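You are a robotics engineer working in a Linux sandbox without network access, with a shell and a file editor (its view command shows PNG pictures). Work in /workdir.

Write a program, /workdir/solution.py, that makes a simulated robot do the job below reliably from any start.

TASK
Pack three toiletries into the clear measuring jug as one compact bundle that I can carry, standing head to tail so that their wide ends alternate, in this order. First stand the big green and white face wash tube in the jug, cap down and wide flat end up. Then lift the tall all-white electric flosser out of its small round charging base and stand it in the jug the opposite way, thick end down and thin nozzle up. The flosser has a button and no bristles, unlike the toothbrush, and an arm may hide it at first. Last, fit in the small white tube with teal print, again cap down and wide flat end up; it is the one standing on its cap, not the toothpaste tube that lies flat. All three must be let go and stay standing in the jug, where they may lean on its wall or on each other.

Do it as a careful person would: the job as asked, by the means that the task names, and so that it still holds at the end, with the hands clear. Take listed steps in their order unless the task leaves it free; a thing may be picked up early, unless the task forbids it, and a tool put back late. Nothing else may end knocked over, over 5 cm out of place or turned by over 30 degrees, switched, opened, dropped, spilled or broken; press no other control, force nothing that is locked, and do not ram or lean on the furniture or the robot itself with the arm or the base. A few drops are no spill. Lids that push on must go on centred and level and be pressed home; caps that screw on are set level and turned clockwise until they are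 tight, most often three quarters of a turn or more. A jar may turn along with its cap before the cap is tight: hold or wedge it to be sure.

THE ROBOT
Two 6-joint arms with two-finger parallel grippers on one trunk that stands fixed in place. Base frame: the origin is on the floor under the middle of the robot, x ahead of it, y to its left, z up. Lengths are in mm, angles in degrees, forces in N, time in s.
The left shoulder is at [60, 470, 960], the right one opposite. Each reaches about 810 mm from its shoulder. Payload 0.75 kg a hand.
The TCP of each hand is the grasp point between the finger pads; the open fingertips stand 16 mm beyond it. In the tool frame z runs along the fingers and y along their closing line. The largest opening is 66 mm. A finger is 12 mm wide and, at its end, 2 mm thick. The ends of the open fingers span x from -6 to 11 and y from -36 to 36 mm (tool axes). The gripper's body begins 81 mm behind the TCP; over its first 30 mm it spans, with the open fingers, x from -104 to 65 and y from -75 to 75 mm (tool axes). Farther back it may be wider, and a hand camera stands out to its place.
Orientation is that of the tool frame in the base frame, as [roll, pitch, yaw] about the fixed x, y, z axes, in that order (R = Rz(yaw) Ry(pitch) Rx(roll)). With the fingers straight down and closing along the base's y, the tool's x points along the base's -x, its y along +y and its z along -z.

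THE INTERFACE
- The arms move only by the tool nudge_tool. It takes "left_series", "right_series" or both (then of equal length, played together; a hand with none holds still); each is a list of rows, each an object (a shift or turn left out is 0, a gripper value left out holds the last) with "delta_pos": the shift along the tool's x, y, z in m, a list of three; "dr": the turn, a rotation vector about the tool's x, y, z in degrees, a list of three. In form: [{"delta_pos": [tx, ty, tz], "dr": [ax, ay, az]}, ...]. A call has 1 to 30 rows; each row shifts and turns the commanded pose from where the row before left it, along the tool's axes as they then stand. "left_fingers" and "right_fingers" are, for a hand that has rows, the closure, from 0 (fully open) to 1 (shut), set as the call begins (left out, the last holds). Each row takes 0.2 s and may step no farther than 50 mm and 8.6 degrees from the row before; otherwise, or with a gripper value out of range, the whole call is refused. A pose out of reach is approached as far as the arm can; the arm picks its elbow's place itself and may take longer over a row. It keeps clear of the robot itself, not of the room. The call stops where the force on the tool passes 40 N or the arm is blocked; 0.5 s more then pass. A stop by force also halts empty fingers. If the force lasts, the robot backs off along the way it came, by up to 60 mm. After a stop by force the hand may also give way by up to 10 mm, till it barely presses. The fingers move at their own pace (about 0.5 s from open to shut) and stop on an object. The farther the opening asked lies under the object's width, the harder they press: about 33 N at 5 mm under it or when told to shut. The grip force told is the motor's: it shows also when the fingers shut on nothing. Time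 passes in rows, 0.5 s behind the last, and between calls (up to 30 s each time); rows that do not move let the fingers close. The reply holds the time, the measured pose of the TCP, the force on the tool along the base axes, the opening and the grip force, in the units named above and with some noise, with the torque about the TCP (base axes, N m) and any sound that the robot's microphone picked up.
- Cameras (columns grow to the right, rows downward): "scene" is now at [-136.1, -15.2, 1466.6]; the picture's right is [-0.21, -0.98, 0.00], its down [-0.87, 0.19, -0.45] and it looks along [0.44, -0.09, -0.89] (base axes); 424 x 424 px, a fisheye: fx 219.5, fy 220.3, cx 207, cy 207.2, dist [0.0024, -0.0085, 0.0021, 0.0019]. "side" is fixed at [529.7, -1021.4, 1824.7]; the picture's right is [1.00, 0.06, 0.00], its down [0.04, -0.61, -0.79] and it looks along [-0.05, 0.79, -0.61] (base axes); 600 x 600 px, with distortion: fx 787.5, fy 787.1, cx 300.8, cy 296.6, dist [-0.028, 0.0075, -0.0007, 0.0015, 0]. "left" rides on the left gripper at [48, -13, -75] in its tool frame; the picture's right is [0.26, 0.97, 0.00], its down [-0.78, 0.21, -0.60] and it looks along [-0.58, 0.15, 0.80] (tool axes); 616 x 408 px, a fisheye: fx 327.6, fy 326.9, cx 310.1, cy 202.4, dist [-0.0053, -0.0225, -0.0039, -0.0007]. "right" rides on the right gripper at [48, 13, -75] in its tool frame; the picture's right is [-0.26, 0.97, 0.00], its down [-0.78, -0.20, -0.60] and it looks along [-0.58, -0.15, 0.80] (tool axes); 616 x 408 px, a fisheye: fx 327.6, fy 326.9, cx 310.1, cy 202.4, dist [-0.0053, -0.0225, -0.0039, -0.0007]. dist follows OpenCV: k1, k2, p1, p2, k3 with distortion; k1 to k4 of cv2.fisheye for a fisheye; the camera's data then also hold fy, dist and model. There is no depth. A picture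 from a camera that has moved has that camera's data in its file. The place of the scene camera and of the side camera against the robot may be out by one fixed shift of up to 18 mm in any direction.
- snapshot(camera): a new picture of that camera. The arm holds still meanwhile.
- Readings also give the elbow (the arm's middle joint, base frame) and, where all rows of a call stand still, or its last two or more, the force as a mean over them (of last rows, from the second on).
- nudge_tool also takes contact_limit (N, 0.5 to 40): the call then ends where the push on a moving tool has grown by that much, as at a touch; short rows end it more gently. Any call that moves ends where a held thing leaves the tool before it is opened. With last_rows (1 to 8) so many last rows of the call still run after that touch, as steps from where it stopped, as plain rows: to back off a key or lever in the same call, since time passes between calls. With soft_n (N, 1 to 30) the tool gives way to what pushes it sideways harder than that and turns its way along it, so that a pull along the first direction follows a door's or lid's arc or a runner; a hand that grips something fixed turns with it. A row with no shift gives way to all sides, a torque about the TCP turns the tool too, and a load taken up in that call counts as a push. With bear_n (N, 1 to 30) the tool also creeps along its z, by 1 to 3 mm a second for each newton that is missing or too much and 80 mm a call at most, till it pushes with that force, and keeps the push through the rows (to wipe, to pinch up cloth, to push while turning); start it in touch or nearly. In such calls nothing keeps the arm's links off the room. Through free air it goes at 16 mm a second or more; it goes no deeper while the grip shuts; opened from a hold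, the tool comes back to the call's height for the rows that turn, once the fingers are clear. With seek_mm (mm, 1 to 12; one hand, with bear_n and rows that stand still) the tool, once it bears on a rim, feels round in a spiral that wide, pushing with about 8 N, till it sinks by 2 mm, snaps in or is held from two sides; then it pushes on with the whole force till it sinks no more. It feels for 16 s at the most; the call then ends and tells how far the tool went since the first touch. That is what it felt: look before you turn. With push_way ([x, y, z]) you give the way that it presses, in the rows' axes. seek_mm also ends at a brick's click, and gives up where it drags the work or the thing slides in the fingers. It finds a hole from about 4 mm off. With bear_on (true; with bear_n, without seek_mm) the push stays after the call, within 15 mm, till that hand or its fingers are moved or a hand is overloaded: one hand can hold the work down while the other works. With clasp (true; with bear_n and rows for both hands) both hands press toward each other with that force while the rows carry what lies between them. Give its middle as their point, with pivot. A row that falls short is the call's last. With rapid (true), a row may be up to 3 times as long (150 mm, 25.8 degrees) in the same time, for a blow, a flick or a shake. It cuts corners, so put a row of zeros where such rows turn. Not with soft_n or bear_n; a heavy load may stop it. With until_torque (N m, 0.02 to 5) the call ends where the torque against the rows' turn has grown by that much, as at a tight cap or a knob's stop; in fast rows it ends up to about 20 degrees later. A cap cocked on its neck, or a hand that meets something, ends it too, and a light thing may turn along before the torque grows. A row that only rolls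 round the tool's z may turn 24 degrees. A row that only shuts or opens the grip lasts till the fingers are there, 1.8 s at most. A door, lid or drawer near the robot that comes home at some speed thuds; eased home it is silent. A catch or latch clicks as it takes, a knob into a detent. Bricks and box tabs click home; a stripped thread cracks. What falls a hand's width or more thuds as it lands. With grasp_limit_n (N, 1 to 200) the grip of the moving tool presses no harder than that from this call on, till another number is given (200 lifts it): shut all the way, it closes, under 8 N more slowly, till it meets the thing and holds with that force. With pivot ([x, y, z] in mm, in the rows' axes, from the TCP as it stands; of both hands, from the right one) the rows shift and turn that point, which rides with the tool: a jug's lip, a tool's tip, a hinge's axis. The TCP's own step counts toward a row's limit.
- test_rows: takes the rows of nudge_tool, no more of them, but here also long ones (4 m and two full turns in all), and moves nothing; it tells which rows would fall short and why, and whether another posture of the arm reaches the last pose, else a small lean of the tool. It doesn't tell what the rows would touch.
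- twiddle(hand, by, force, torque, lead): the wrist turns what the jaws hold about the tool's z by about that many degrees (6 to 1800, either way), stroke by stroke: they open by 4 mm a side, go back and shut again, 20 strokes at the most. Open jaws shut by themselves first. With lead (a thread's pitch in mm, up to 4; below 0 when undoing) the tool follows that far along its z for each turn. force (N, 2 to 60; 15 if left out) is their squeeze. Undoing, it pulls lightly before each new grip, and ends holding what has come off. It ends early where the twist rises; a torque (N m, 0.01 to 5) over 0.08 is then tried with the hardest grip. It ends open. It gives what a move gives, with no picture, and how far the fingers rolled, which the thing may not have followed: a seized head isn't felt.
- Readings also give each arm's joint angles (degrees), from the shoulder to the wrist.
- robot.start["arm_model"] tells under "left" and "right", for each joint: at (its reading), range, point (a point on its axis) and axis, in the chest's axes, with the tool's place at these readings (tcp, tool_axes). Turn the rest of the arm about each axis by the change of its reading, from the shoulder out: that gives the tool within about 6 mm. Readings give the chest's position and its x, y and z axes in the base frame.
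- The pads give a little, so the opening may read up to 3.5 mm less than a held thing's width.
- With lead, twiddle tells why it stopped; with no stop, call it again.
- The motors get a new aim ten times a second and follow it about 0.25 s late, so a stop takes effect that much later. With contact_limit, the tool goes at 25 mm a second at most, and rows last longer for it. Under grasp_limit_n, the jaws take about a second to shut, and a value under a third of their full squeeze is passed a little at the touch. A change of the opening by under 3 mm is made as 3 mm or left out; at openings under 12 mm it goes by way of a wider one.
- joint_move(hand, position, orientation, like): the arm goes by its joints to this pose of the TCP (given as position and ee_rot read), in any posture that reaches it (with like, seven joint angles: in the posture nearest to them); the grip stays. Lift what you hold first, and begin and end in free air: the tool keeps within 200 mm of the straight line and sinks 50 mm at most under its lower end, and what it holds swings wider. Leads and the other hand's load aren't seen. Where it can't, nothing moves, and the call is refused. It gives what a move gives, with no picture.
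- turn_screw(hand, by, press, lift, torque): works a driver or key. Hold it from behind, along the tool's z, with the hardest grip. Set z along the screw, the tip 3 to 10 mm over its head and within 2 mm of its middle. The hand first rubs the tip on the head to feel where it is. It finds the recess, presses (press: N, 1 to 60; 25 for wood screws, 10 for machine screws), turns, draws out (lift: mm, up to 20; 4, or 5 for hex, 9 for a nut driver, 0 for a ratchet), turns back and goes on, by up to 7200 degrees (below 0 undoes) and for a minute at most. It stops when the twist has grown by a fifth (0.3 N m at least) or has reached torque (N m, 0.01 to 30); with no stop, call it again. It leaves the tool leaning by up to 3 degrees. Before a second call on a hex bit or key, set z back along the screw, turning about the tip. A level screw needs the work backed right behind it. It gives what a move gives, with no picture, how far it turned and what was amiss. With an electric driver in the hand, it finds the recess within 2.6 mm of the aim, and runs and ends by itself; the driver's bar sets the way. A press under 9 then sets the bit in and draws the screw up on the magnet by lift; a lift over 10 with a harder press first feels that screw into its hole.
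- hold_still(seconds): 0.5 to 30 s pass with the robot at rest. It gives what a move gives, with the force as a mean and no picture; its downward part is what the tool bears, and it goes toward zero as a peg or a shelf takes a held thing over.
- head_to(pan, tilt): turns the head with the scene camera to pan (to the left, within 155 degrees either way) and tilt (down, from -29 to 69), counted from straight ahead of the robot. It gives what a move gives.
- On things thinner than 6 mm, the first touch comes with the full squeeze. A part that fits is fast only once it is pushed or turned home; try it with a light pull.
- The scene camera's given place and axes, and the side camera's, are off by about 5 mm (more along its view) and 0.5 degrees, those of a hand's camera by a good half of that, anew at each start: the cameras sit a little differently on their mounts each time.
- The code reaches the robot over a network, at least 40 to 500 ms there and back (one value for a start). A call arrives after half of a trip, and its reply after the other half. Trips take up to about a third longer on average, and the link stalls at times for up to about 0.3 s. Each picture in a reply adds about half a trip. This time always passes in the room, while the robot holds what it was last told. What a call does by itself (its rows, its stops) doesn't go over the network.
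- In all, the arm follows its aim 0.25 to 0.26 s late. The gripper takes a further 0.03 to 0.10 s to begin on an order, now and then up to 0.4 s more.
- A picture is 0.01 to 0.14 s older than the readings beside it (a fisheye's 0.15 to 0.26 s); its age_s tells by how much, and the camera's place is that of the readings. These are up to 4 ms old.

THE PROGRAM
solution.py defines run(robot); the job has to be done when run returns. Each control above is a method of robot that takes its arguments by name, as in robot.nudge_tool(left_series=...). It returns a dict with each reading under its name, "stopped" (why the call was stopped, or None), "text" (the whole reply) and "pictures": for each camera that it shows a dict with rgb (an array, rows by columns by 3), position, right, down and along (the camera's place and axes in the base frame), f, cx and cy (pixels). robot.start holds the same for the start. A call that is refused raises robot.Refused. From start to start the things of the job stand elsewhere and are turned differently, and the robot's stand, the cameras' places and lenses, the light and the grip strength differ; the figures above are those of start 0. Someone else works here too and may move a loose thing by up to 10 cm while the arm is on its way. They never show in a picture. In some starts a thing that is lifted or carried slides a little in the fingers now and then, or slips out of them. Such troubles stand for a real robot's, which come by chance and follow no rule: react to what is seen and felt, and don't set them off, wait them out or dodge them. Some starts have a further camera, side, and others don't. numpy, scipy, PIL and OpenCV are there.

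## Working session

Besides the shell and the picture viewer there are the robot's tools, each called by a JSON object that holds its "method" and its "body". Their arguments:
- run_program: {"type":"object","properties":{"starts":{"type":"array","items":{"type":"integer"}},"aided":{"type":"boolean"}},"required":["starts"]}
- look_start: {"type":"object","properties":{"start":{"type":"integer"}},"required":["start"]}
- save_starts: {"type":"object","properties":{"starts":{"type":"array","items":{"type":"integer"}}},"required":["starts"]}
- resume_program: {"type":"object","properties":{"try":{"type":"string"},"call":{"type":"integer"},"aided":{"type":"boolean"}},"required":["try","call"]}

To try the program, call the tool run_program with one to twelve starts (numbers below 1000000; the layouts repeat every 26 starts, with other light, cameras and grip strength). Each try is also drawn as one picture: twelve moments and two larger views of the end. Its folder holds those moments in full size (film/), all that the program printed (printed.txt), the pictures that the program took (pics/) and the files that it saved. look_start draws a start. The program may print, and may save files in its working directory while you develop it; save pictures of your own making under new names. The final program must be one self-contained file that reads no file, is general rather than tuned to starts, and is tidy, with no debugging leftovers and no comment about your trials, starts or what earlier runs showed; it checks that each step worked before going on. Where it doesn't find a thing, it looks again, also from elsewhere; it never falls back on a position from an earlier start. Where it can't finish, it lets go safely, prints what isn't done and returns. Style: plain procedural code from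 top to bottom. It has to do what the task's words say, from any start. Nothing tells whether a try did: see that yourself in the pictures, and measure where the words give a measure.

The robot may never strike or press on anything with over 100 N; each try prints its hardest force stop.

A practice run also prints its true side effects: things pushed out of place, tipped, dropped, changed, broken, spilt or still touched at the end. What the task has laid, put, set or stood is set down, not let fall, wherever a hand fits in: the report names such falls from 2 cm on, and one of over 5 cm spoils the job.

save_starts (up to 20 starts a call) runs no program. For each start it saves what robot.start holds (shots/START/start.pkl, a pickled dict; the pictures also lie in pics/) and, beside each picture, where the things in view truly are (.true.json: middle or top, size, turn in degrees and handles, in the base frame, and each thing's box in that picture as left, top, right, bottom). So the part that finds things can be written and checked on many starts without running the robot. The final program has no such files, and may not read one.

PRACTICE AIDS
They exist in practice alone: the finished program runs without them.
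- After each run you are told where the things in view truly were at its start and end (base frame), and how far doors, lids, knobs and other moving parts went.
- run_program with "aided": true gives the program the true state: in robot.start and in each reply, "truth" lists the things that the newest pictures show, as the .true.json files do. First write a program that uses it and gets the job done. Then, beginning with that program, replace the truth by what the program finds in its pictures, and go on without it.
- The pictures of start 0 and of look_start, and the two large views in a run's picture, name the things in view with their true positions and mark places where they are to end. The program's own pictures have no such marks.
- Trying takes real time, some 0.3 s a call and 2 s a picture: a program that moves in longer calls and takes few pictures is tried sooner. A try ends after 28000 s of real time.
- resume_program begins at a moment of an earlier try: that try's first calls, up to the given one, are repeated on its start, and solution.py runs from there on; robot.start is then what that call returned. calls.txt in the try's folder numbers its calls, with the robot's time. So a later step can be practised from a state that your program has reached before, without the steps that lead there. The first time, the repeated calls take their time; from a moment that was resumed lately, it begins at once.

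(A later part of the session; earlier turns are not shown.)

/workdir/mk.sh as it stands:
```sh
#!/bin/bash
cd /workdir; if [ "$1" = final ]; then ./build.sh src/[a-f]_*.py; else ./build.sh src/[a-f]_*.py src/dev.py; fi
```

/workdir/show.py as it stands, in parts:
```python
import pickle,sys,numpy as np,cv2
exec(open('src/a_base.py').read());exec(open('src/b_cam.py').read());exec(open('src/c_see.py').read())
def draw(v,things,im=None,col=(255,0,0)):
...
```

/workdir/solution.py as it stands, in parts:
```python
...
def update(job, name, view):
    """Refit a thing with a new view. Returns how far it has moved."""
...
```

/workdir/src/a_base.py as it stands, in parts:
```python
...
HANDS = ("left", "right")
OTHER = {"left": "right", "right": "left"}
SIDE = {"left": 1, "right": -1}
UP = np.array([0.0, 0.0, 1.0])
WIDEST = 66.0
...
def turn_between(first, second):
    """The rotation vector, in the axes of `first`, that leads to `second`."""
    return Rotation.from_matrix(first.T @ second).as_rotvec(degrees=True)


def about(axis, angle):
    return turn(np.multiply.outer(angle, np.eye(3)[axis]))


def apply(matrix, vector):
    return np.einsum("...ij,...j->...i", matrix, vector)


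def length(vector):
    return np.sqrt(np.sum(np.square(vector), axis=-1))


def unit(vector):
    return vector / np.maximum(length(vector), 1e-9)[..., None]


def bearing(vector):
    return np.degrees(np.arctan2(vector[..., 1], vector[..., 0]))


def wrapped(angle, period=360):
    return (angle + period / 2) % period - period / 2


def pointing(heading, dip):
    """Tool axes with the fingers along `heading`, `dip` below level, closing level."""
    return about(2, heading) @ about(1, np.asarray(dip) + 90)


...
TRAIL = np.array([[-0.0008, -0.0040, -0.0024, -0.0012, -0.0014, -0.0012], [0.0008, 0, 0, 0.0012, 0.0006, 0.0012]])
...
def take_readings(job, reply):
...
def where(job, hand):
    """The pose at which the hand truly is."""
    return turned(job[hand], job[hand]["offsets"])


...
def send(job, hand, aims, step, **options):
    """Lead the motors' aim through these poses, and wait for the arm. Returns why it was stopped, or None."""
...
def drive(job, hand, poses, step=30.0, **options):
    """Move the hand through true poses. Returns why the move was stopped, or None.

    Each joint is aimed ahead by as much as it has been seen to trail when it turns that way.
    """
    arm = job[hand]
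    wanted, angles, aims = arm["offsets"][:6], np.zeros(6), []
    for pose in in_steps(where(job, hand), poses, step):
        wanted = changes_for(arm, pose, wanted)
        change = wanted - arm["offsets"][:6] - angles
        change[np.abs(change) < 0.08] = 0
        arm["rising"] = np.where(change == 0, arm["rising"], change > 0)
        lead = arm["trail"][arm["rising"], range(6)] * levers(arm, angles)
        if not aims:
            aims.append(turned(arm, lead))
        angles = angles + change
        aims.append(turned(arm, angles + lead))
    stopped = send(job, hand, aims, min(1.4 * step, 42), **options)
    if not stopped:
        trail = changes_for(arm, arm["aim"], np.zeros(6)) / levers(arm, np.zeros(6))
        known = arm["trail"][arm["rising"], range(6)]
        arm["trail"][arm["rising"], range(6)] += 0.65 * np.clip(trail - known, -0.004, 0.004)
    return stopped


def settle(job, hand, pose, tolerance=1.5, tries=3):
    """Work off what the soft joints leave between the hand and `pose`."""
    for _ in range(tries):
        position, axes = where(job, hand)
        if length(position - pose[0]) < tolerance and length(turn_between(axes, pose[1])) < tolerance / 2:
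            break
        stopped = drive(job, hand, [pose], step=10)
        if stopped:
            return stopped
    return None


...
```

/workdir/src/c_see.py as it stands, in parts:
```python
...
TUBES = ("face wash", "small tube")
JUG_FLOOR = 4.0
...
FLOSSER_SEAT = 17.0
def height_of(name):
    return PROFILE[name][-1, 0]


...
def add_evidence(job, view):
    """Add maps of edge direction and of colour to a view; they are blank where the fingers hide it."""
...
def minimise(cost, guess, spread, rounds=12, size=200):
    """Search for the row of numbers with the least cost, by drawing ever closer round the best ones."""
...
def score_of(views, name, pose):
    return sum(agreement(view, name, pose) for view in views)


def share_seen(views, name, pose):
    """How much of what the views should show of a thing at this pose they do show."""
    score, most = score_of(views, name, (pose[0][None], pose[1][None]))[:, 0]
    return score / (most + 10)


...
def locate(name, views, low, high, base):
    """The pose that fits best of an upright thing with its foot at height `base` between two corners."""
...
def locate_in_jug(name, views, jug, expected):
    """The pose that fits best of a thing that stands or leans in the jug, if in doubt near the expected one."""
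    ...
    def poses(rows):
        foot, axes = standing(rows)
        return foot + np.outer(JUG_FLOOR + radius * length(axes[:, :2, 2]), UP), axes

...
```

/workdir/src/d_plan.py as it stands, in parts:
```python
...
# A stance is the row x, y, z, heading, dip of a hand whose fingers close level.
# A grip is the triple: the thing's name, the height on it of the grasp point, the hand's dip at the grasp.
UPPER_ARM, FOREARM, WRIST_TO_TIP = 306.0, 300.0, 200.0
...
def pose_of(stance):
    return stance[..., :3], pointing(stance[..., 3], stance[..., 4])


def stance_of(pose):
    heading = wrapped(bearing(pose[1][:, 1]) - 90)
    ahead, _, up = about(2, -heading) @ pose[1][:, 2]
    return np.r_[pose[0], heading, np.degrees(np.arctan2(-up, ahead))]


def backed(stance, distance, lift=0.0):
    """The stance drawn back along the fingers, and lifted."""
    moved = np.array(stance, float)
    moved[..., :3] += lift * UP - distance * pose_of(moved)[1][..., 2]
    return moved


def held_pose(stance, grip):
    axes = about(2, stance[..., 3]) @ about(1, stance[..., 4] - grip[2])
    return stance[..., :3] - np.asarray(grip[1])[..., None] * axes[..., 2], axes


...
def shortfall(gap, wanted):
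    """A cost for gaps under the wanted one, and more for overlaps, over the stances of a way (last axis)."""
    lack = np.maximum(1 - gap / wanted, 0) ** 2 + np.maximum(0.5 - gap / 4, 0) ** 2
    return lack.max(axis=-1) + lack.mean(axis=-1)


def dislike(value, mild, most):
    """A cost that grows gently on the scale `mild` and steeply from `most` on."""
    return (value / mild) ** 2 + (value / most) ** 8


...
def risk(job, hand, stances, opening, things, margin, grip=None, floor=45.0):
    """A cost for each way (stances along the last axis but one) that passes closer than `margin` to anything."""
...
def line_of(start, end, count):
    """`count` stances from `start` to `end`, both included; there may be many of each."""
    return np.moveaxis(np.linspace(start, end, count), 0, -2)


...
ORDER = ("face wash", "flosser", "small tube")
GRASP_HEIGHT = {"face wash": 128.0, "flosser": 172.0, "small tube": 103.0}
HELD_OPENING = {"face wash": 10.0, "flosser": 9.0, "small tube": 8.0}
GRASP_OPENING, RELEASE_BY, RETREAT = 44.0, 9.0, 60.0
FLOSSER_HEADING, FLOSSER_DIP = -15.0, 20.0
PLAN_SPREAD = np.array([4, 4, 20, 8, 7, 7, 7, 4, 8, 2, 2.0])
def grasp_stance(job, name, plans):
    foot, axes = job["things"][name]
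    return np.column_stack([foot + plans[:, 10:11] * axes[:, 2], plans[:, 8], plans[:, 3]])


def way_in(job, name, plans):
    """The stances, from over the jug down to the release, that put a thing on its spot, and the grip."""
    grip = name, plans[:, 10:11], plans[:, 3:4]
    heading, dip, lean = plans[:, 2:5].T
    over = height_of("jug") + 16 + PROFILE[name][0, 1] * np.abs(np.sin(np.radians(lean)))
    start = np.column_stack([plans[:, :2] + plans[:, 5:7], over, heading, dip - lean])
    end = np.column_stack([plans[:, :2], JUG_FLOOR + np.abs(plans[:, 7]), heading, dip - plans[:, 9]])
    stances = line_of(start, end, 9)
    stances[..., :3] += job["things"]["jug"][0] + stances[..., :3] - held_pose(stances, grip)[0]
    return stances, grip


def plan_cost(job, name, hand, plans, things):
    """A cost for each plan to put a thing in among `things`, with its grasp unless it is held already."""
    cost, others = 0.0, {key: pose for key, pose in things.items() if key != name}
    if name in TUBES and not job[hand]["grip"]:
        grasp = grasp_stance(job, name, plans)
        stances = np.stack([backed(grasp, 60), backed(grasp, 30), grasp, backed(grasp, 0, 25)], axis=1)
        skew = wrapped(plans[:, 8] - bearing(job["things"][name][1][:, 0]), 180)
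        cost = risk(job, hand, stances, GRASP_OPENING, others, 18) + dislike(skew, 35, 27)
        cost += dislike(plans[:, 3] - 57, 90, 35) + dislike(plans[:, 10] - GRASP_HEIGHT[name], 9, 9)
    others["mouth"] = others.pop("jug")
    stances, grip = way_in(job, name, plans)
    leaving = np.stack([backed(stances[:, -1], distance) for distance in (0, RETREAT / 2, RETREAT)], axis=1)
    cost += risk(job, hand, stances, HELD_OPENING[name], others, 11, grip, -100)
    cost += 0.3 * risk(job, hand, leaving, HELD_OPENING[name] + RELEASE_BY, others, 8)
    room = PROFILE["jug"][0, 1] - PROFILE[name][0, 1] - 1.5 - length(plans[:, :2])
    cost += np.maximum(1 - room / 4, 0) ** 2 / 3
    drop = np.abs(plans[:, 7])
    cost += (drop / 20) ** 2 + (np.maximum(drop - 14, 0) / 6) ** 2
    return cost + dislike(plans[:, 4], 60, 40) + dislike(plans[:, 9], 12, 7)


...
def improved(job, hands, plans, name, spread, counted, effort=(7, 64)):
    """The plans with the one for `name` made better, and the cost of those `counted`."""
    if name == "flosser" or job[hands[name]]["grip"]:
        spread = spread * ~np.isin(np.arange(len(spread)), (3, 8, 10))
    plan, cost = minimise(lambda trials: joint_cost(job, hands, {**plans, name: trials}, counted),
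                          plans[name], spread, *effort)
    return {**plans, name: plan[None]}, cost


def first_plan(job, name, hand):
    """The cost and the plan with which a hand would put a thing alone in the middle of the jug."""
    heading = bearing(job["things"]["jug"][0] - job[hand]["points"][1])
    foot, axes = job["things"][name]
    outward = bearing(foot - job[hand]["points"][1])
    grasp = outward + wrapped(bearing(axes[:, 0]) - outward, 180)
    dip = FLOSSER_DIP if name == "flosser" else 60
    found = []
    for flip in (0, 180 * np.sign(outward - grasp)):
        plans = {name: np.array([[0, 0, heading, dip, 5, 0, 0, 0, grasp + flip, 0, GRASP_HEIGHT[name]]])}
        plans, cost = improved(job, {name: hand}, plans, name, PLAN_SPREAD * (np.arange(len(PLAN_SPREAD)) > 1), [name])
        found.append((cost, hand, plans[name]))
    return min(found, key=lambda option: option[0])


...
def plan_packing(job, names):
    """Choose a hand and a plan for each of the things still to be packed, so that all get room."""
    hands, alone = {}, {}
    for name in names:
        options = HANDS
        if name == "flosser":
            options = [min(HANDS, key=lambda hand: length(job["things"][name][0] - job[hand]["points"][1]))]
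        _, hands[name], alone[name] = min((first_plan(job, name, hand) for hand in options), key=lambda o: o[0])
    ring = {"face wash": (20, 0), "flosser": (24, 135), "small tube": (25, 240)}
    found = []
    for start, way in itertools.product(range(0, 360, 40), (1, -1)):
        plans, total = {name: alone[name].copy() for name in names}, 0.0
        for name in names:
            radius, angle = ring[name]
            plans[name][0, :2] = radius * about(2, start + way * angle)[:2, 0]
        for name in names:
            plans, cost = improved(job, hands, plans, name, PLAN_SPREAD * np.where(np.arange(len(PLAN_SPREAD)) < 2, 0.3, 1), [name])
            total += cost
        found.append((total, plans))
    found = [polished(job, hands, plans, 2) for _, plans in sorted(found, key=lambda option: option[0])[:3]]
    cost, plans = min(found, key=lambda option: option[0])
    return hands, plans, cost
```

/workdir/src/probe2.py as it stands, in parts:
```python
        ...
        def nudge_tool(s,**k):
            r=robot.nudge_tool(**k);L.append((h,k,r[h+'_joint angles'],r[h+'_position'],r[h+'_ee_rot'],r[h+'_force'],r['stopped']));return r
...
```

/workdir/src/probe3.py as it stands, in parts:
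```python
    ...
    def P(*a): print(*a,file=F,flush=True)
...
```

```bash
cd /workdir && python3 - <<'E'
s=open('src/d_plan.py').read()
def rep(a,b,n=1):
    global s
    assert s.count(a)>=1,a
    s=s.replace(a,b)
rep("# A grip is the triple: the thing's name, the height on it of the grasp point, the hand's dip at the grasp.",
    "# A grip is the triple: the thing's name, the grasp point in its frame, the hand's dip at which it is upright.")
rep("stance[..., :3] - np.asarray(grip[1])[..., None] * axes[..., 2], axes","stance[..., :3] - apply(axes, grip[1]), axes")
rep('''GRASP_HEIGHT = {"face wash": 128.0, "flosser": 172.0, "small tube": 103.0}
HELD_OPENING = {"face wash": 10.0, "flosser": 9.0, "small tube": 8.0}
GRASP_OPENING, RELEASE_BY, RETREAT = 44.0, 9.0, 60.0
''','''GRASP_HEIGHT = {"face wash": 125.0, "flosser": 184.0, "small tube": 100.0}
HELD_OPENING = {"face wash": 11.0, "flosser": 7.0, "small tube": 8.0}
RELEASE_OPENING = {"face wash": 25.0, "flosser": 32.0, "small tube": 18.0}
GRASP_OPENING, RETREAT = 44.0, 60.0
''')
rep('''def way_in(job, name, plans):''','''def grip_on(job, name):
    """The grip in which a thing is held, or None."""
    grips = [job[hand]["grip"] for hand in HANDS]
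    return next((grip for grip in grips if grip and grip[0] == name), None)


def way_in(job, name, plans):''')
rep("grip = name, plans[:, 10:11], plans[:, 3:4]","grip = grip_on(job, name) or (name, plans[:, None, 10:11] * UP, plans[:, 3:4])")
rep('if name in TUBES and not job[hand]["grip"]:','if name in TUBES and not grip_on(job, name):')
rep("dislike(plans[:, 10] - GRASP_HEIGHT[name], 9, 9)","dislike(plans[:, 10] - GRASP_HEIGHT[name], 9, 7)")
rep("HELD_OPENING[name] + RELEASE_BY","RELEASE_OPENING[name]")
rep('if name == "flosser" or job[hands[name]]["grip"]:','if name == "flosser" or grip_on(job, name):')
rep('''    dip = FLOSSER_DIP if name == "flosser" else 60
    found = []
''','''    dip = FLOSSER_DIP if name == "flosser" else 60
    if grip_on(job, name):
        dip = grip_on(job, name)[2]
    found = []
''')
rep('''        options = HANDS
        if name == "flosser":
''','''        options = HANDS
        if grip_on(job, name):
            options = [job["hands"][name]]
        elif name == "flosser":
''')
open('src/d_plan.py','w').write(s)

s=open('src/a_base.py').read()
rep('''    stopped = send(job, hand, aims, min(1.4 * step, 42), **options)
    if not stopped:
''','''    if options and length(aims[0][0] - arm["aim"][0]) > 4:
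        send(job, hand, aims[:1], 30)
    stopped = send(job, hand, aims, min(1.4 * step, 42), **options)
    if not stopped:
''')
i=s.index('def settle')
s=s[:i]+'''def set_fingers(job, hand, opening):
    closure = float(np.clip(1 - opening / WIDEST, 0, 1))
    orders = {hand + "_series": [{}, {}], hand + "_fingers": closure}
    reply = take_readings(job, job["robot"].nudge_tool(**orders))
    if reply["stopped"]:
        job[hand]["aim"] = job[hand]["read"]
'''
open('src/a_base.py','w').write(s)
E
cat > src/e_act.py <<'E'


# ---------------------------------------------------------------- moving

REST = np.array([280, 450, 1180, 0, 65.0])


class Setback(Exception):
    """A step hasn't worked; the message tells why."""


def mirrored(stance, hand):
    return stance * [1, SIDE[hand], 1, SIDE[hand], 1]


def outward(job, hand, point):
    return bearing(point - job[hand]["points"][1])


def untwisted(job, hand, stance):
    """The stance with its heading counted the short way round from the arm's own direction."""
    heading = outward(job, hand, stance[:3])
    return np.r_[stance[:3], heading + wrapped(stance[3] - heading), stance[4]]


def stance_now(job, hand):
    return untwisted(job, hand, stance_of(where(job, hand)))


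def follow(job, hand, stances, step=30.0, **options):
    """Move through stances, checking that a held thing stays held. Returns whether a touch ended the move."""
    arm = job[hand]
    stopped = drive(job, hand, [pose_of(stance) for stance in stances], step, **options)
    if arm["grip"] and arm["opening"] < 1:
        arm["grip"] = None
        raise Setback("it has slipped out of the fingers")
    if stopped and "as much as was asked" not in stopped:
        raise Setback(f"the {hand} arm was stopped: {stopped}")
    return bool(stopped)


def settle(job, hand, stance, tolerance=2.0, tries=4):
    """Work off what the soft joints leave between the hand and a stance."""
    for _ in range(tries):
        position, axes = where(job, hand)
        if max(length(position - stance[:3]), 2 * length(turn_between(axes, pose_of(stance)[1]))) < tolerance:
            break
        follow(job, hand, [stance], 10)


def travel(job, hand, goal):
    """Go to a stance by a way that keeps the hand, and what it holds, clear of the things."""
    arm = job[hand]
    start, goal = stance_now(job, hand), untwisted(job, hand, goal)
    straight = np.linspace(start, goal, 4)

    def ways(bends):
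        corners = np.tile(straight, (len(bends), 1, 1))
        corners[:, 1:3] += bends.reshape(-1, 2, 5)
        return np.concatenate([line_of(corners[:, k], corners[:, k + 1], 7)[:, 1:] for k in range(3)], axis=1)

    def cost(bends):
        stances = ways(bends)
        steps = length(np.diff(stances, axis=1, prepend=np.tile(start, (len(bends), 1, 1))) * [1, 1, 1, 2, 2])
        pieces = stances.reshape(len(bends), 6, 3, 5)
        near = risk(job, hand, pieces, arm["opening"], job["things"], 28, arm["grip"], 55).sum(axis=1)
        return near + steps.sum(axis=1) / 1500 + np.sum(steps ** 2, axis=1) / 30000

    bends, _ = minimise(cost, np.zeros(10), np.tile([45, 45, 45, 10, 10], 2), 10, 120)
    follow(job, hand, ways(bends[None])[0], 30)


# ---------------------------------------------------------------- looking

SURVEY = np.array([[250, 0, 1135, 0, 65], [250, 150, 1160, -15, 80], [230, 260, 1130, -35, 60],
                   [230, 300, 1150, 5, 55], [350, 300, 1160, -65, 80], [420, 380, 1140, -70, 50],
                   [380, 440, 1170, -15, 45]], float)
FRONT, BACK = ((200, -480), (640, 320)), ((560, 100), (880, 620))
SURE = 0.3


def picture(job, hand):
    return add_evidence(job, photograph(job, hand))


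def look(job, hand, target, heading, dip, distance, shunned=None):
    """Take a picture of a point from about the given side, slant and distance, away from shunned stances."""
    camera = np.array([48, -13 * SIDE[hand], -75])
    sight = unit(np.array([-0.47, 0.08 * SIDE[hand], 0.88]))

    def stances(rows):
        offset = apply(pointing(rows[:, 0], rows[:, 1]), camera + rows[:, 2:] * sight)
        return np.column_stack([target - offset, rows[:, :2]])

    def cost(rows):
        near = risk(job, hand, stances(rows)[:, None], WIDEST, job["things"], 30)
        if shunned is not None:
            near += shortfall(length(backed(stances(rows), 90)[:, None, :3] - backed(shunned, 90)[:, :3]) - 210, 60)
        return near + np.sum(((rows - [heading, dip, distance]) / [50, 40, 200]) ** 2, axis=1)

    best, _ = minimise(cost, [heading, dip, distance], [25, 10, 50], 8, 100)
    travel(job, hand, stances(best[None])[0])
    return picture(job, hand)


def middle_of(job, name):
    foot, axes = job["things"][name]
    return foot + axes[:, 2] * height_of(name) / 2


def foot_level(job, name):
    return job["counter"] + (FLOSSER_SEAT if name == "flosser" else 0)


def survey(job):
    """Photograph the counter with both hands and calibrate the arms from those pictures."""
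    views = []
    follow(job, "right", [mirrored(REST, "right")])
    for hand in HANDS:
        for stance in SURVEY:
            follow(job, hand, [mirrored(stance, hand)])
            views.append(photograph(job, hand))
        follow(job, hand, [mirrored(REST, hand)])
    calibrate(job, views)
    return [add_evidence(job, view) for view in views]


def find(job, name, views):
    """Search the views for a thing that stands upright, and note its pose if it is seen for sure."""
    pose = locate(name, views, *(BACK if name == "flosser" else FRONT), foot_level(job, name))
    seen = share_seen(views, name, pose) > SURE
    if seen:
        job["things"][name] = pose
        if name != "flosser":
            job["crowded from"] = max(job["crowded from"], pose[0][0] + 70)
    return seen


def confirm(job, name, views, tolerance):
    """Check in the last of the views that a thing is still in its place; return its pose by all of them."""
    foot, level = job["things"][name][0], foot_level(job, name)
    here, around = (locate(name, views[-1:], foot - reach, foot + reach, level) for reach in (2, 130))
    shares = [share_seen(views[-1:], name, pose) for pose in (here, around)]
    if length(here[0] - foot) > tolerance or shares[0] < max(shares[1] - 0.1, SURE / 2):
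        raise Setback(f"the {name} is no longer where it was")
    return locate(name, views, here[0] - 2, here[0] + 2, level)


def fit_contents(job, views, names):
    """Note how these things stand in the jug. Returns the share seen of the last."""
    for name in names:
        job["things"][name] = locate_in_jug(name, views, job["things"]["jug"][0], job["things"][name])
    return share_seen(views, name, job["things"][name])


def measure_grip(job, hand, view):
    """Correct a grip by how the held thing shows in the other hand's view."""
    name, point, dip = job[hand]["grip"]
    known, spread = np.r_[point, dip], np.array([2, 0.5, 3, 3])
    stance = stance_now(job, hand)

    def cost(rows):
        pose = held_pose(np.tile(stance, (len(rows), 1)), (name, rows[:, :3], rows[:, 3]))
        return 1.5 * np.log1p(((rows - known) / spread) ** 2).sum(axis=1) - score_of([view], name, pose)[0]

    trials = known + np.random.default_rng(0).normal(size=(3000, 4)) * spread * [2, 1, 3, 3]
    best, _ = minimise(cost, np.r_[known[None], trials], spread / 2, 8, 120)
    job[hand]["grip"] = name, best[:3], best[3]
    job["plans"][name][0, 3] = best[3]


# ---------------------------------------------------------------- picking and packing

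def grasp(job, hand, name, views):
    """From just before a thing: check its place, close in on it and grip it."""
    plan = job["plans"][name]
    views = views + [picture(job, hand)]
    job["things"][name] = confirm(job, name, views, 12)
    stance = grasp_stance(job, name, plan)[0]
    set_fingers(job, hand, GRASP_OPENING)
    follow(job, hand, [backed(stance, 35)], 15)
    settle(job, hand, backed(stance, 35), 4)
    follow(job, hand, [stance], 12)
    settle(job, hand, stance)
    set_fingers(job, hand, 0)
    if not 1 < job[hand]["opening"] < HELD_OPENING[name] + 8:
        raise Setback(f"the fingers have closed to {job[hand]['opening']} mm, which isn't a grip on it")
    stance = stance_now(job, hand)
    point = (stance[:3] - job["things"][name][0]) @ about(2, stance[3])
    job[hand]["grip"] = name, point * [1, 0, 1], stance[4]
    plan[0, 3] = stance[4]
    return stance


def pick_tube(job, hand, name):
    plan = job["plans"][name]
    foot, axes = job["things"][name]
    crimp = foot + (height_of(name) - 25) * UP
    swing = 35 * np.sign(wrapped(outward(job, hand, crimp) - plan[0, 8]))
    views = [look(job, hand, crimp, plan[0, 8] + swing, plan[0, 3], 190)]
    job["things"][name] = confirm(job, name, views, 12)
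    if abs(wrapped(bearing(job["things"][name][1][:, 0]) - bearing(axes[:, 0]), 180)) > 20:
        raise Setback("it has been turned")
    travel(job, hand, backed(grasp_stance(job, name, plan)[0], 65))
    stance = grasp(job, hand, name, views)
    follow(job, hand, [backed(stance, 0, 40)], 15)


def pick_flosser(job, hand, name):
    plan = job["plans"][name]
    plan[0, [3, 8]] = FLOSSER_DIP, FLOSSER_HEADING
    stance = grasp_stance(job, name, plan)[0]
    ahead = np.r_[about(2, FLOSSER_HEADING)[:, 0], 0, 0]
    travel(job, hand, stance - 230 * ahead)
    views = []
    for offset in ([0, 70, 20, -12, 22], [0, 0, 0, 0, 12]):
        follow(job, hand, [stance - 130 * ahead + offset])
        views.append(picture(job, hand))
    job["things"][name] = confirm(job, name, views, 25)
    follow(job, hand, [backed(grasp_stance(job, name, plan)[0], 75)], 20)
    stance = grasp(job, hand, name, views)
    follow(job, hand, [backed(stance, 0, 25)], 6)
    settle(job, hand, backed(stance, 0, 25), 5)
    follow(job, hand, [backed(stance, 0, 28) - 110 * ahead, backed(stance, 0, 70) - 230 * ahead], 15)


def watch_jug(job, name):
    """Bring the free hand to where it sees the jug without being in the way, and check the jug's place."""
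    hand, middle = OTHER[job["hands"][name]], middle_of(job, "jug")
    plan = job["plans"][name]
    shunned = np.r_[way_in(job, name, plan)[0][0], grasp_stance(job, name, plan)]
    view = look(job, hand, middle + 45 * UP, outward(job, hand, middle), 58, 340, shunned)
    confirm(job, "jug", [view], 7)


def lower(job, hand, stances):
    """Go down through the stances till the held thing stands or something is in the way."""
    while len(stances):
        before = where(job, hand)[0][2]
        touched = follow(job, hand, stances[:2], 10, contact_limit=10)
        level = where(job, hand)[0][2]
        if touched and (before - level < 3 or level < stances[-1, 2] + 6):
            break
        stances = stances[stances[:, 2] < level - 1] if touched else stances[2:]


def put_in(job, hand, name):
    """Carry the held thing over the jug, check both there, lower it in and let go."""
    over = backed(way_in(job, name, job["plans"][name])[0][0, 0], 0, 10)
    travel(job, hand, over)
    view = picture(job, OTHER[hand])
    confirm(job, "jug", [view], 7)
    measure_grip(job, hand, view)
    job["plans"], _ = improved(job, job["hands"], job["plans"], name, PLAN_SPREAD / 4, list(job["plans"]))
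    stances = way_in(job, name, job["plans"][name])[0][0]
    settle(job, hand, stances[0], 3)
    lower(job, hand, stances[1:])
    stance = stance_now(job, hand)
    foot, _ = held_pose(stance, job[hand]["grip"])
    if foot[2] > job["counter"] + JUG_FLOOR + 32:
        follow(job, hand, [*stances[stances[:, 2] > stance[2]][::-1], over], 12)
        raise Setback("something was in its way into the jug")
    job[hand]["grip"] = None
    job["things"][name] = np.r_[foot[:2], job["counter"] + JUG_FLOOR], about(2, stance[3])
    set_fingers(job, hand, RELEASE_OPENING[name])
    follow(job, hand, [backed(stance, RETREAT)], 12)
    travel(job, hand, backed(stance, RETREAT + 40, 20))
    set_fingers(job, hand, WIDEST)


def inspect(job, hand, name):
    """Look into the jug with both hands, and check that the thing stands there."""
    foot, axes = job["things"]["jug"]
    middle = middle_of(job, "jug") + 30 * UP
    views = [look(job, hand, middle, stance_now(job, hand)[3], 85, 260), picture(job, OTHER[hand])]
    job["things"]["jug"] = confirm(job, "jug", views, 25)[0], axes
    if fit_contents(job, views, job["packed"] + [name]) < SURE:
        raise Setback("it doesn't show in the jug")
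    job["packed"].append(name)
    del job["plans"][name]


def pack(job, name):
    """Put one thing in the jug, or go on with that if it is held already."""
    hand = job["hands"][name]
    if not job[hand]["grip"]:
        travel(job, hand, mirrored(REST, hand))
    watch_jug(job, name)
    if not job[hand]["grip"]:
        (pick_tube if name in TUBES else pick_flosser)(job, hand, name)
    put_in(job, hand, name)
    inspect(job, hand, name)
    if job["plans"]:
        _, job["plans"] = polished(job, job["hands"], job["plans"], 2)


# ---------------------------------------------------------------- starting over after a setback

def withdraw(job):
    """Take the hands back from the things; a held thing stays held."""
    for hand in HANDS:
        stance = stance_now(job, hand)
        if not job[hand]["grip"] and job[hand]["opening"] < WIDEST - 5:
            set_fingers(job, hand, max(job[hand]["opening"], 30))
            follow(job, hand, [backed(stance, RETREAT)], 12)
            set_fingers(job, hand, WIDEST)
        travel(job, hand, backed(mirrored(REST, hand), 0, 40 * bool(job[hand]["grip"])))


def look_around(job, attempt):
    """New views of the counter from the free hands, at each attempt from other sides."""
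    views = []
    for hand in HANDS:
        if not job[hand]["grip"]:
            for x, y, swing in ((380, 130, 25), (400, -20, -20), (400, -150, 10)):
                target = np.array([x, y * SIDE[hand], job["counter"] + 60])
                swing = SIDE[hand] * (swing + 15 * np.sin(2.0 * attempt))
                views.append(look(job, hand, target, outward(job, hand, target) + swing, 68, 400))
            travel(job, hand, mirrored(REST, hand))
    return views


def take_stock(job, name, attempt):
    """Find the jug and the things anew, and plan what is left to do."""
    views = look_around(job, attempt)
    was = job["things"]["jug"][0]
    if not find(job, "jug", views):
        raise Setback("the jug can't be seen")
    for packed in job["packed"]:
        foot, axes = job["things"][packed]
        job["things"][packed] = foot + job["things"]["jug"][0] - was, axes
    if job["packed"]:
        fit_contents(job, views, job["packed"])
    left = [other for other in ORDER if other not in job["packed"]]
    for other in left:
        if other in TUBES and not grip_on(job, other) and not find(job, other, views) and other == name:
            raise Setback("it can't be seen")
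    job["hands"], job["plans"], _ = plan_packing(job, left)


def run(robot):
    job = {"robot": robot, "counter": 900.0, "crowded from": 540.0, "things": {}, "packed": []}
    for hand in HANDS:
        job[hand] = {"offsets": np.zeros(12), "trail": TRAIL.copy(), "rising": np.zeros(6, int), "grip": None}
    take_readings(job, robot.start)
    views = survey(job)
    for name in ("jug",) + ORDER:
        find(job, name, views)
    job["hands"], job["plans"], _ = plan_packing(job, ORDER)
    for name in ORDER:
        for attempt in range(4):
            try:
                if attempt:
                    withdraw(job)
                    take_stock(job, name, attempt)
                pack(job, name)
                break
            except Setback as reason:
                print(f"{name}: {reason}")
        else:
            break
    withdraw(job)
    print("packed:", job["packed"])
E
cat > src/dev.py <<'E'


# ===== DEV ONLY =====
import pickle, time, sys, traceback
np.set_printoptions(precision=1, suppress=True, linewidth=250)
_LOG=open('dev.txt','w'); _V=[]; _T={}; _J={}; _clock=[0]; _SEEN={}
_TN={'face wash':'face wash tube','small tube':'muscle gel tube','flosser':'power flosser','jug':'jug'}
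def _p(*a): print(f'{_clock[0]:6.1f}',*a,file=_LOG,flush=True)
def _who():
    f=sys._getframe(2);o=[]
    while f and f.f_code.co_name!='run':
        if not f.f_code.co_name.startswith(('_','<')) and f.f_code.co_name not in('pack','follow','picture'): o.append(f.f_code.co_name)
        f=f.f_back
    return '/'.join(o[::-1])
def _rel(n):
    t=_T.get(_TN[n]);j=_T.get('jug')
    if not t or not j: return ''
    return f"{n[:4]} {np.array(t['centre'][:2])-j['top'][:2]} foot {t['foot_top_z'][0]:.0f} tilt {t['tilt']}"
class _Robot:
    def __init__(s,r): s.r=r;s.start=r.start;s.Refused=r.Refused;s._truth(r.start)
    def _truth(s,r):
        _T.update({t['name']:t for t in r.get('truth',[])})
        for t in r.get('truth',[]):
            c=np.array(t.get('centre',t.get('top',[0,0,0])));n=t['name']
            held=any(_J['job'][h]['grip'] and _TN[_J['job'][h]['grip'][0]]==n for h in HANDS) if 'job' in _J else False
            if n in _SEEN and length(c-_SEEN[n])>3 and not held and n!='measuring jug': _p('  MOVED',n,_SEEN[n],'->',c,t.get('yaw'),t.get('tilt'))
            if n not in _SEEN or held or length(c-_SEEN[n])>3: _SEEN[n]=c
    def __getattr__(s,k):
        def _call(**a):
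            r=getattr(s.r,k)(**a)
            if 'clock' in r: _clock[0]=r['clock'];_J['reply']=r
            s._truth(r)
            for w in ('heard','reach'):
                if w in r['text']: i=r['text'].index(w);_p('  TEXT',r['text'][max(0,i-10):i+90].replace('\n',' '))
            if r.get('stopped'): _p('  STOP',r['stopped'][:150])
            return r
        return _call
_drive,_photo,_fingers,_run,_cal,_pp,_find,_confirm,_mg,_fc,_pol,_print=drive,photograph,set_fingers,run,calibrate,plan_packing,find,confirm,measure_grip,fit_contents,polished,print
def drive(job,hand,poses,*a,**k):
    _J['job']=job;r=_drive(job,hand,poses,*a,**k);P=where(job,hand);g=job[hand]['grip'];w=_who()
    if not w.startswith('survey'):
        o=''
        if g: 
            f,ax=held_pose(stance_of(P),g);c=f+ax[:,2]*height_of(g[0])/2
            o=f"mine {c[:2]-job['things']['jug'][0][:2]} {f[2]-job['counter']+900:.0f} {np.degrees(np.arccos(ax[2,2])):.0f} | "+_rel(g[0])
        _p(w[-28:],hand[0],stance_of(P).round(),'e',(P[0]-poses[-1][0]).round(),turn_between(poses[-1][1],P[1]).round(),'F',np.round(_J['reply'][hand+'_force']),'op',job[hand]['opening'],'q',np.round(_J['reply'][hand+'_joint angles'][3:]),o)
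    return r
def set_fingers(job,hand,opening,**k):
    r=_fingers(job,hand,opening,**k);_p(_who(),hand[0],'fingers',round(opening),'->',job[hand]['opening'],_J['reply'][hand+'_grip_force']);return r
def photograph(job,hand):
    v=_photo(job,hand)
    _V.append((v,dict(who=_who(),clock=_clock[0],truth=dict(_T),things=dict(job['things']),grip={h:job[h]['grip'] for h in HANDS},pose={h:where(job,h) for h in HANDS},opening={h:job[h]['opening'] for h in HANDS})))
    if not _who().startswith('survey'): _p(_who(),'PHOTO',len(_V)-1,hand[0])
    return v
def _err(n,p):
    t=_T.get(_TN[n]);return f"err {p[0][:2]-t.get('top',t.get('centre'))[:2]} {wrapped(bearing(p[1][:,0])-t['yaw'],360 if n=='jug' else 180):.0f}" if t else ''
def find(job,name,views):
    r=_find(job,name,views);p=job['things'].get(name)
    _p('FIND',name,r,*([p[0].round(),f'{share_seen(views,name,p):.2f}',_err(name,p)] if p else []));return r
def confirm(job,name,views,tol):
    r=_confirm(job,name,views,tol);_p('CONFIRM',name,r[0]-job['things'][name][0],f'{share_seen(views[-1:],name,r):.2f}',_err(name,r));return r
def measure_grip(job,hand,view):
    g=job[hand]['grip'];_mg(job,hand,view);h=job[hand]['grip'];_p('GRIP',g[0],np.r_[g[1],g[2]],'->',np.r_[h[1],h[2]],f"{share_seen([view],g[0],held_pose(stance_now(job,hand),h)):.2f}")
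def fit_contents(job,views,names):
    r=_fc(job,views,names)
    for n in names:
        f,ax=job['things'][n];_p('INJUG',n,(f+ax[:,2]*height_of(n)/2-job['things']['jug'][0])[:2].round(),f'{np.degrees(np.arccos(ax[2,2])):.0f} {share_seen(views,n,(f,ax)):.2f} |',_rel(n))
    return r
def calibrate(job,views):
    r=_cal(job,views);_p('CAL',r,round(job['counter'],1),job['left']['offsets'],job['right']['offsets']);return r
def plan_packing(job,names):
    r=_pp(job,names);_p('PLAN',round(r[2],2))
    for n in r[1]: _p('   ',n,r[0][n],r[1][n][0].round())
    return r
def polished(job,hands,plans,rounds):
    r=_pol(job,hands,plans,rounds)
    if 'plan_packing' not in _who(): _p('POLISH',round(r[0],2),*[p[0].round() for p in r[1].values()])
    return r
def print(*a,**k):
    _print(*a,**k)
    if not k: _p('PRINT',*a)
def run(robot):
    t0=time.time()
    try: _run(_Robot(robot))
    except Exception: _p(traceback.format_exc());_print('EXC',traceback.format_exc()[-300:])
    _p('END real',round(time.time()-t0))
    job=_J['job'];keep=('rgb','position','frame','axes','points','read','opening','hand','place','sight','f','fy','cx','cy','dist')
    pickle.dump(([({k:v[k] for k in keep},m) for v,m in _V],{k:v for k,v in job.items() if k not in('robot','views')}),open('log.pkl','wb'))
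E
cat > ev.sh <<'E'
#!/bin/bash
# ev.sh run [pattern]: key events
for r in runs/$1*; do echo "== $r"; grep -E "${2:-PLAN|POLISH|PRINT|MOVED|INJUG|GRIP|STOP|TEXT|END|Error}" $r/dev.txt | sed 's/  */ /g; s/\[ /[/g; s/\. / /g; s/\.\]/]/g; s/ \]/]/g; s/stopped in row//; s/the force on the tool changed by as much as was asked.*/CONTACT/' | cut -c1-170; done
E
chmod +x ev.sh; ./mk.sh
```

```text
(no output)
```

{"method": "run_program", "body": {"starts": [3,10], "aided": true}}

```text
start 3: the program ran to its end; ended at 421 s after 133 calls; force stops 0; side effects: none; picture: runs/015_start3/film.png
truly, at the start (base frame, mm): face wash tube middle [386.0, 174.0, 970.0], turned 178.0 degrees; jug top [437.0, 22.0, 904.0], turned -170.0 degrees; power flosser middle [778.0, 466.0, 1036.0], turned -78.0 degrees; muscle gel tube middle [312.0, -162.0, 956.0], turned -47.0 degrees; hairbrush middle [444.0, 322.0, 930.0], turned -7.0 degrees; white face cloth middle [479.0, 341.0, 907.0], its own corners [[336.0, 248.0, 905.0], [340.0, 252.0, 910.0], [639.0, 286.0, 908.0], [636.0, 289.0, 903.0]], 50% lying open; measuring jug middle [423.0, 19.0, 972.0], turned -170.0 degrees; box clasp middle [602.0, 98.0, 944.0], turned to -0.0 degrees (shut 0.0, open 80.0); mirror light knob middle [681.0, 342.0, 955.0], turned to 0.0 degrees (shut 0.0, open 90.0); lighted mirror head middle [727.0, 329.0, 1282.0], turned to 29.6 degrees (shut -10.0, open 32.0)
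truly, at the end (base frame, mm): face wash tube middle [425.0, 15.0, 974.0], turned 110.0 degrees; jug top [437.0, 22.0, 904.0], turned -170.0 degrees; power flosser middle [778.0, 466.0, 1036.0], turned -78.0 degrees; muscle gel tube middle [312.0, -162.0, 956.0], turned -47.0 degrees; hairbrush middle [444.0, 322.0, 930.0], turned -7.0 degrees; white face cloth middle [479.0, 341.0, 907.0], its own corners [[336.0, 248.0, 905.0], [340.0, 252.0, 910.0], [639.0, 286.0, 908.0], [636.0, 289.0, 903.0]], 50% lying open
truly, parts that move: box clasp turns from 0 (shut) to 80 (open) degrees: -0 at the start, -0 to -0 on the way, -0 at the end; mirror light knob turns from 0 (shut) to 90 (open) degrees: 0 at the start, 0 to 0 on the way, 0 at the end; lighted mirror head turns from -10 (shut) to 32 (open) degrees: 29.6 at the start, 29.6 to 29.6 on the way, 29.6 at the end; jewelry box lid turns from 0 (shut) to 92 (open) degrees: -0 at the start, -0 to -0 on the way, -0 at the end; flosser button slides from 0 (shut) to 2 (open) mm: -0 at the start, -0 to -0 on the way, -0 at the end; soap pump slides from 0 (shut) to 12 (open) mm: -0 at the start, -0 to -0 on the way, -0 at the end; main tap lever turns from 0 (shut) to 24 (open) degrees: -0 at the start, -0 to -0 on the way, -0 at the end; top vanity drawer slides from 0 (shut) to 380 (open) mm: 0 at the start, 0 to 0 on the way, 0 at the end
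face wash: something was in its way into the jug
face wash: the left arm was stopped: out of reach
face wash: the face wash is no longer where it was
face wash: the face wash is no longer where it was
packed: []

start 10: the program ran to its end; ended at 357 s after 112 calls; force stops 0; side effects: hand cream is still touched; picture: runs/015_start10/film.png
truly, at the start (base frame, mm): face wash tube middle [346.0, 0.0, 970.0], turned -46.0 degrees; jug top [441.0, -191.0, 904.0], turned -78.0 degrees; power flosser middle [728.0, 266.0, 1036.0], turned -78.0 degrees; muscle gel tube middle [346.0, -331.0, 956.0], turned -173.0 degrees; measuring jug middle [444.0, -205.0, 972.0], turned -78.0 degrees; box clasp middle [552.0, -102.0, 944.0], turned to -0.0 degrees (shut 0.0, open 80.0); bandage box middle [578.0, -270.0, 951.0], turned -90.0 degrees; wrapped bandage middle [583.0, -269.0, 944.0], its own corners [[541.0, -254.0, 902.0], [541.0, -284.0, 902.0], [612.0, -284.0, 996.0], [612.0, -254.0, 996.0]], 68% lying open; wrapped bandage middle [589.0, -271.0, 949.0], its own corners [[552.0, -256.0, 902.0], [552.0, -286.0, 902.0], [615.0, -286.0, 1004.0], [615.0, -256.0, 1004.0]], 60% lying open; wrapped bandage middle [595.0, -269.0, 954.0], its own corners [[564.0, -254.0, 902.0], [564.0, -284.0, 902.0], [617.0, -284.0, 1010.0], [617.0, -254.0, 1010.0]], 49% lying open; wrapped bandage middle [599.0, -271.0, 957.0], its own corners [[572.0, -256.0, 902.0], [572.0, -286.0, 902.0], [618.0, -286.0, 1014.0], [618.0, -256.0, 1014.0]], 45% lying open; wrapped bandage middle [602.0, -269.0, 958.0], its own corners [[579.0, -254.0, 902.0], [579.0, -284.0, 902.0], [619.0, -284.0, 1017.0], [619.0, -254.0, 1017.0]], 42% lying open; tub lid middle [657.0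, -154.0, 1038.0], turned -72.0 degrees; body butter tub middle [657.0, -154.0, 1012.0], turned -72.0 degrees; jewelry box lid middle [634.0, -101.0, 973.0], turned to -0.0 degrees (shut 0.0, open 92.0); corner tap lever middle [701.0, 488.0, 1010.0], turned to -0.0 degrees (shut 0.0, open 24.0)
truly, at the end (base frame, mm): face wash tube middle [256.0, -441.0, 1147.0], turned -178.0 degrees; jug top [441.0, -191.0, 904.0], turned -78.0 degrees; power flosser middle [728.0, 266.0, 1036.0], turned -78.0 degrees; muscle gel tube middle [346.0, -331.0, 956.0], turned -173.0 degrees; measuring jug middle [444.0, -205.0, 972.0], turned -78.0 degrees; bandage box middle [578.0, -270.0, 951.0], turned -90.0 degrees; white face cloth middle [429.0, 141.0, 907.0], its own corners [[286.0, 48.0, 905.0], [290.0, 52.0, 910.0], [589.0, 86.0, 908.0], [586.0, 89.0, 903.0]], 50% lying open; wrapped bandage middle [583.0, -269.0, 944.0], its own corners [[541.0, -254.0, 902.0], [541.0, -284.0, 902.0], [612.0, -284.0, 996.0], [612.0, -254.0, 996.0]], 68% lying open; wrapped bandage middle [589.0, -271.0, 949.0], its own corners [[552.0, -256.0, 902.0], [552.0, -286.0, 902.0], [615.0, -286.0, 1004.0], [615.0, -256.0, 1004.0]], 60% lying open
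truly, parts that move: box clasp turns from 0 (shut) to 80 (open) degrees: -0 at the start, -0 to -0 on the way, -0 at the end; jewelry box lid turns from 0 (shut) to 92 (open) degrees: -0 at the start, -0 to -0 on the way, -0 at the end; corner tap lever turns from 0 (shut) to 24 (open) degrees: -0 at the start, -0 to -0 on the way, -0 at the end; monday lid turns from 0 (shut) to 110 (open) degrees: -0 at the start, -0 to -0 on the way, -0 at the end; sunday lid turns from 0 (shut) to 110 (open) degrees: -0 at the start, -0 to -0 on the way, -0 at the end; tuesday lid turns from 0 (shut) to 110 (open) degrees: -0 at the start, -0 to -0 on the way, -0 at the end; top vanity drawer slides from 0 (shut) to 380 (open) mm: 0 at the start, 0 to 0 on the way, 0 at the end; mirror light knob turns from 0 (shut) to 90 (open) degrees: 0 at the start, 0 to 0 on the way, 0 at the end
face wash: something was in its way into the jug
face wash: something was in its way into the jug
face wash: the right arm was stopped: out of reach
face wash: something was in its way into the jug
packed: []
```

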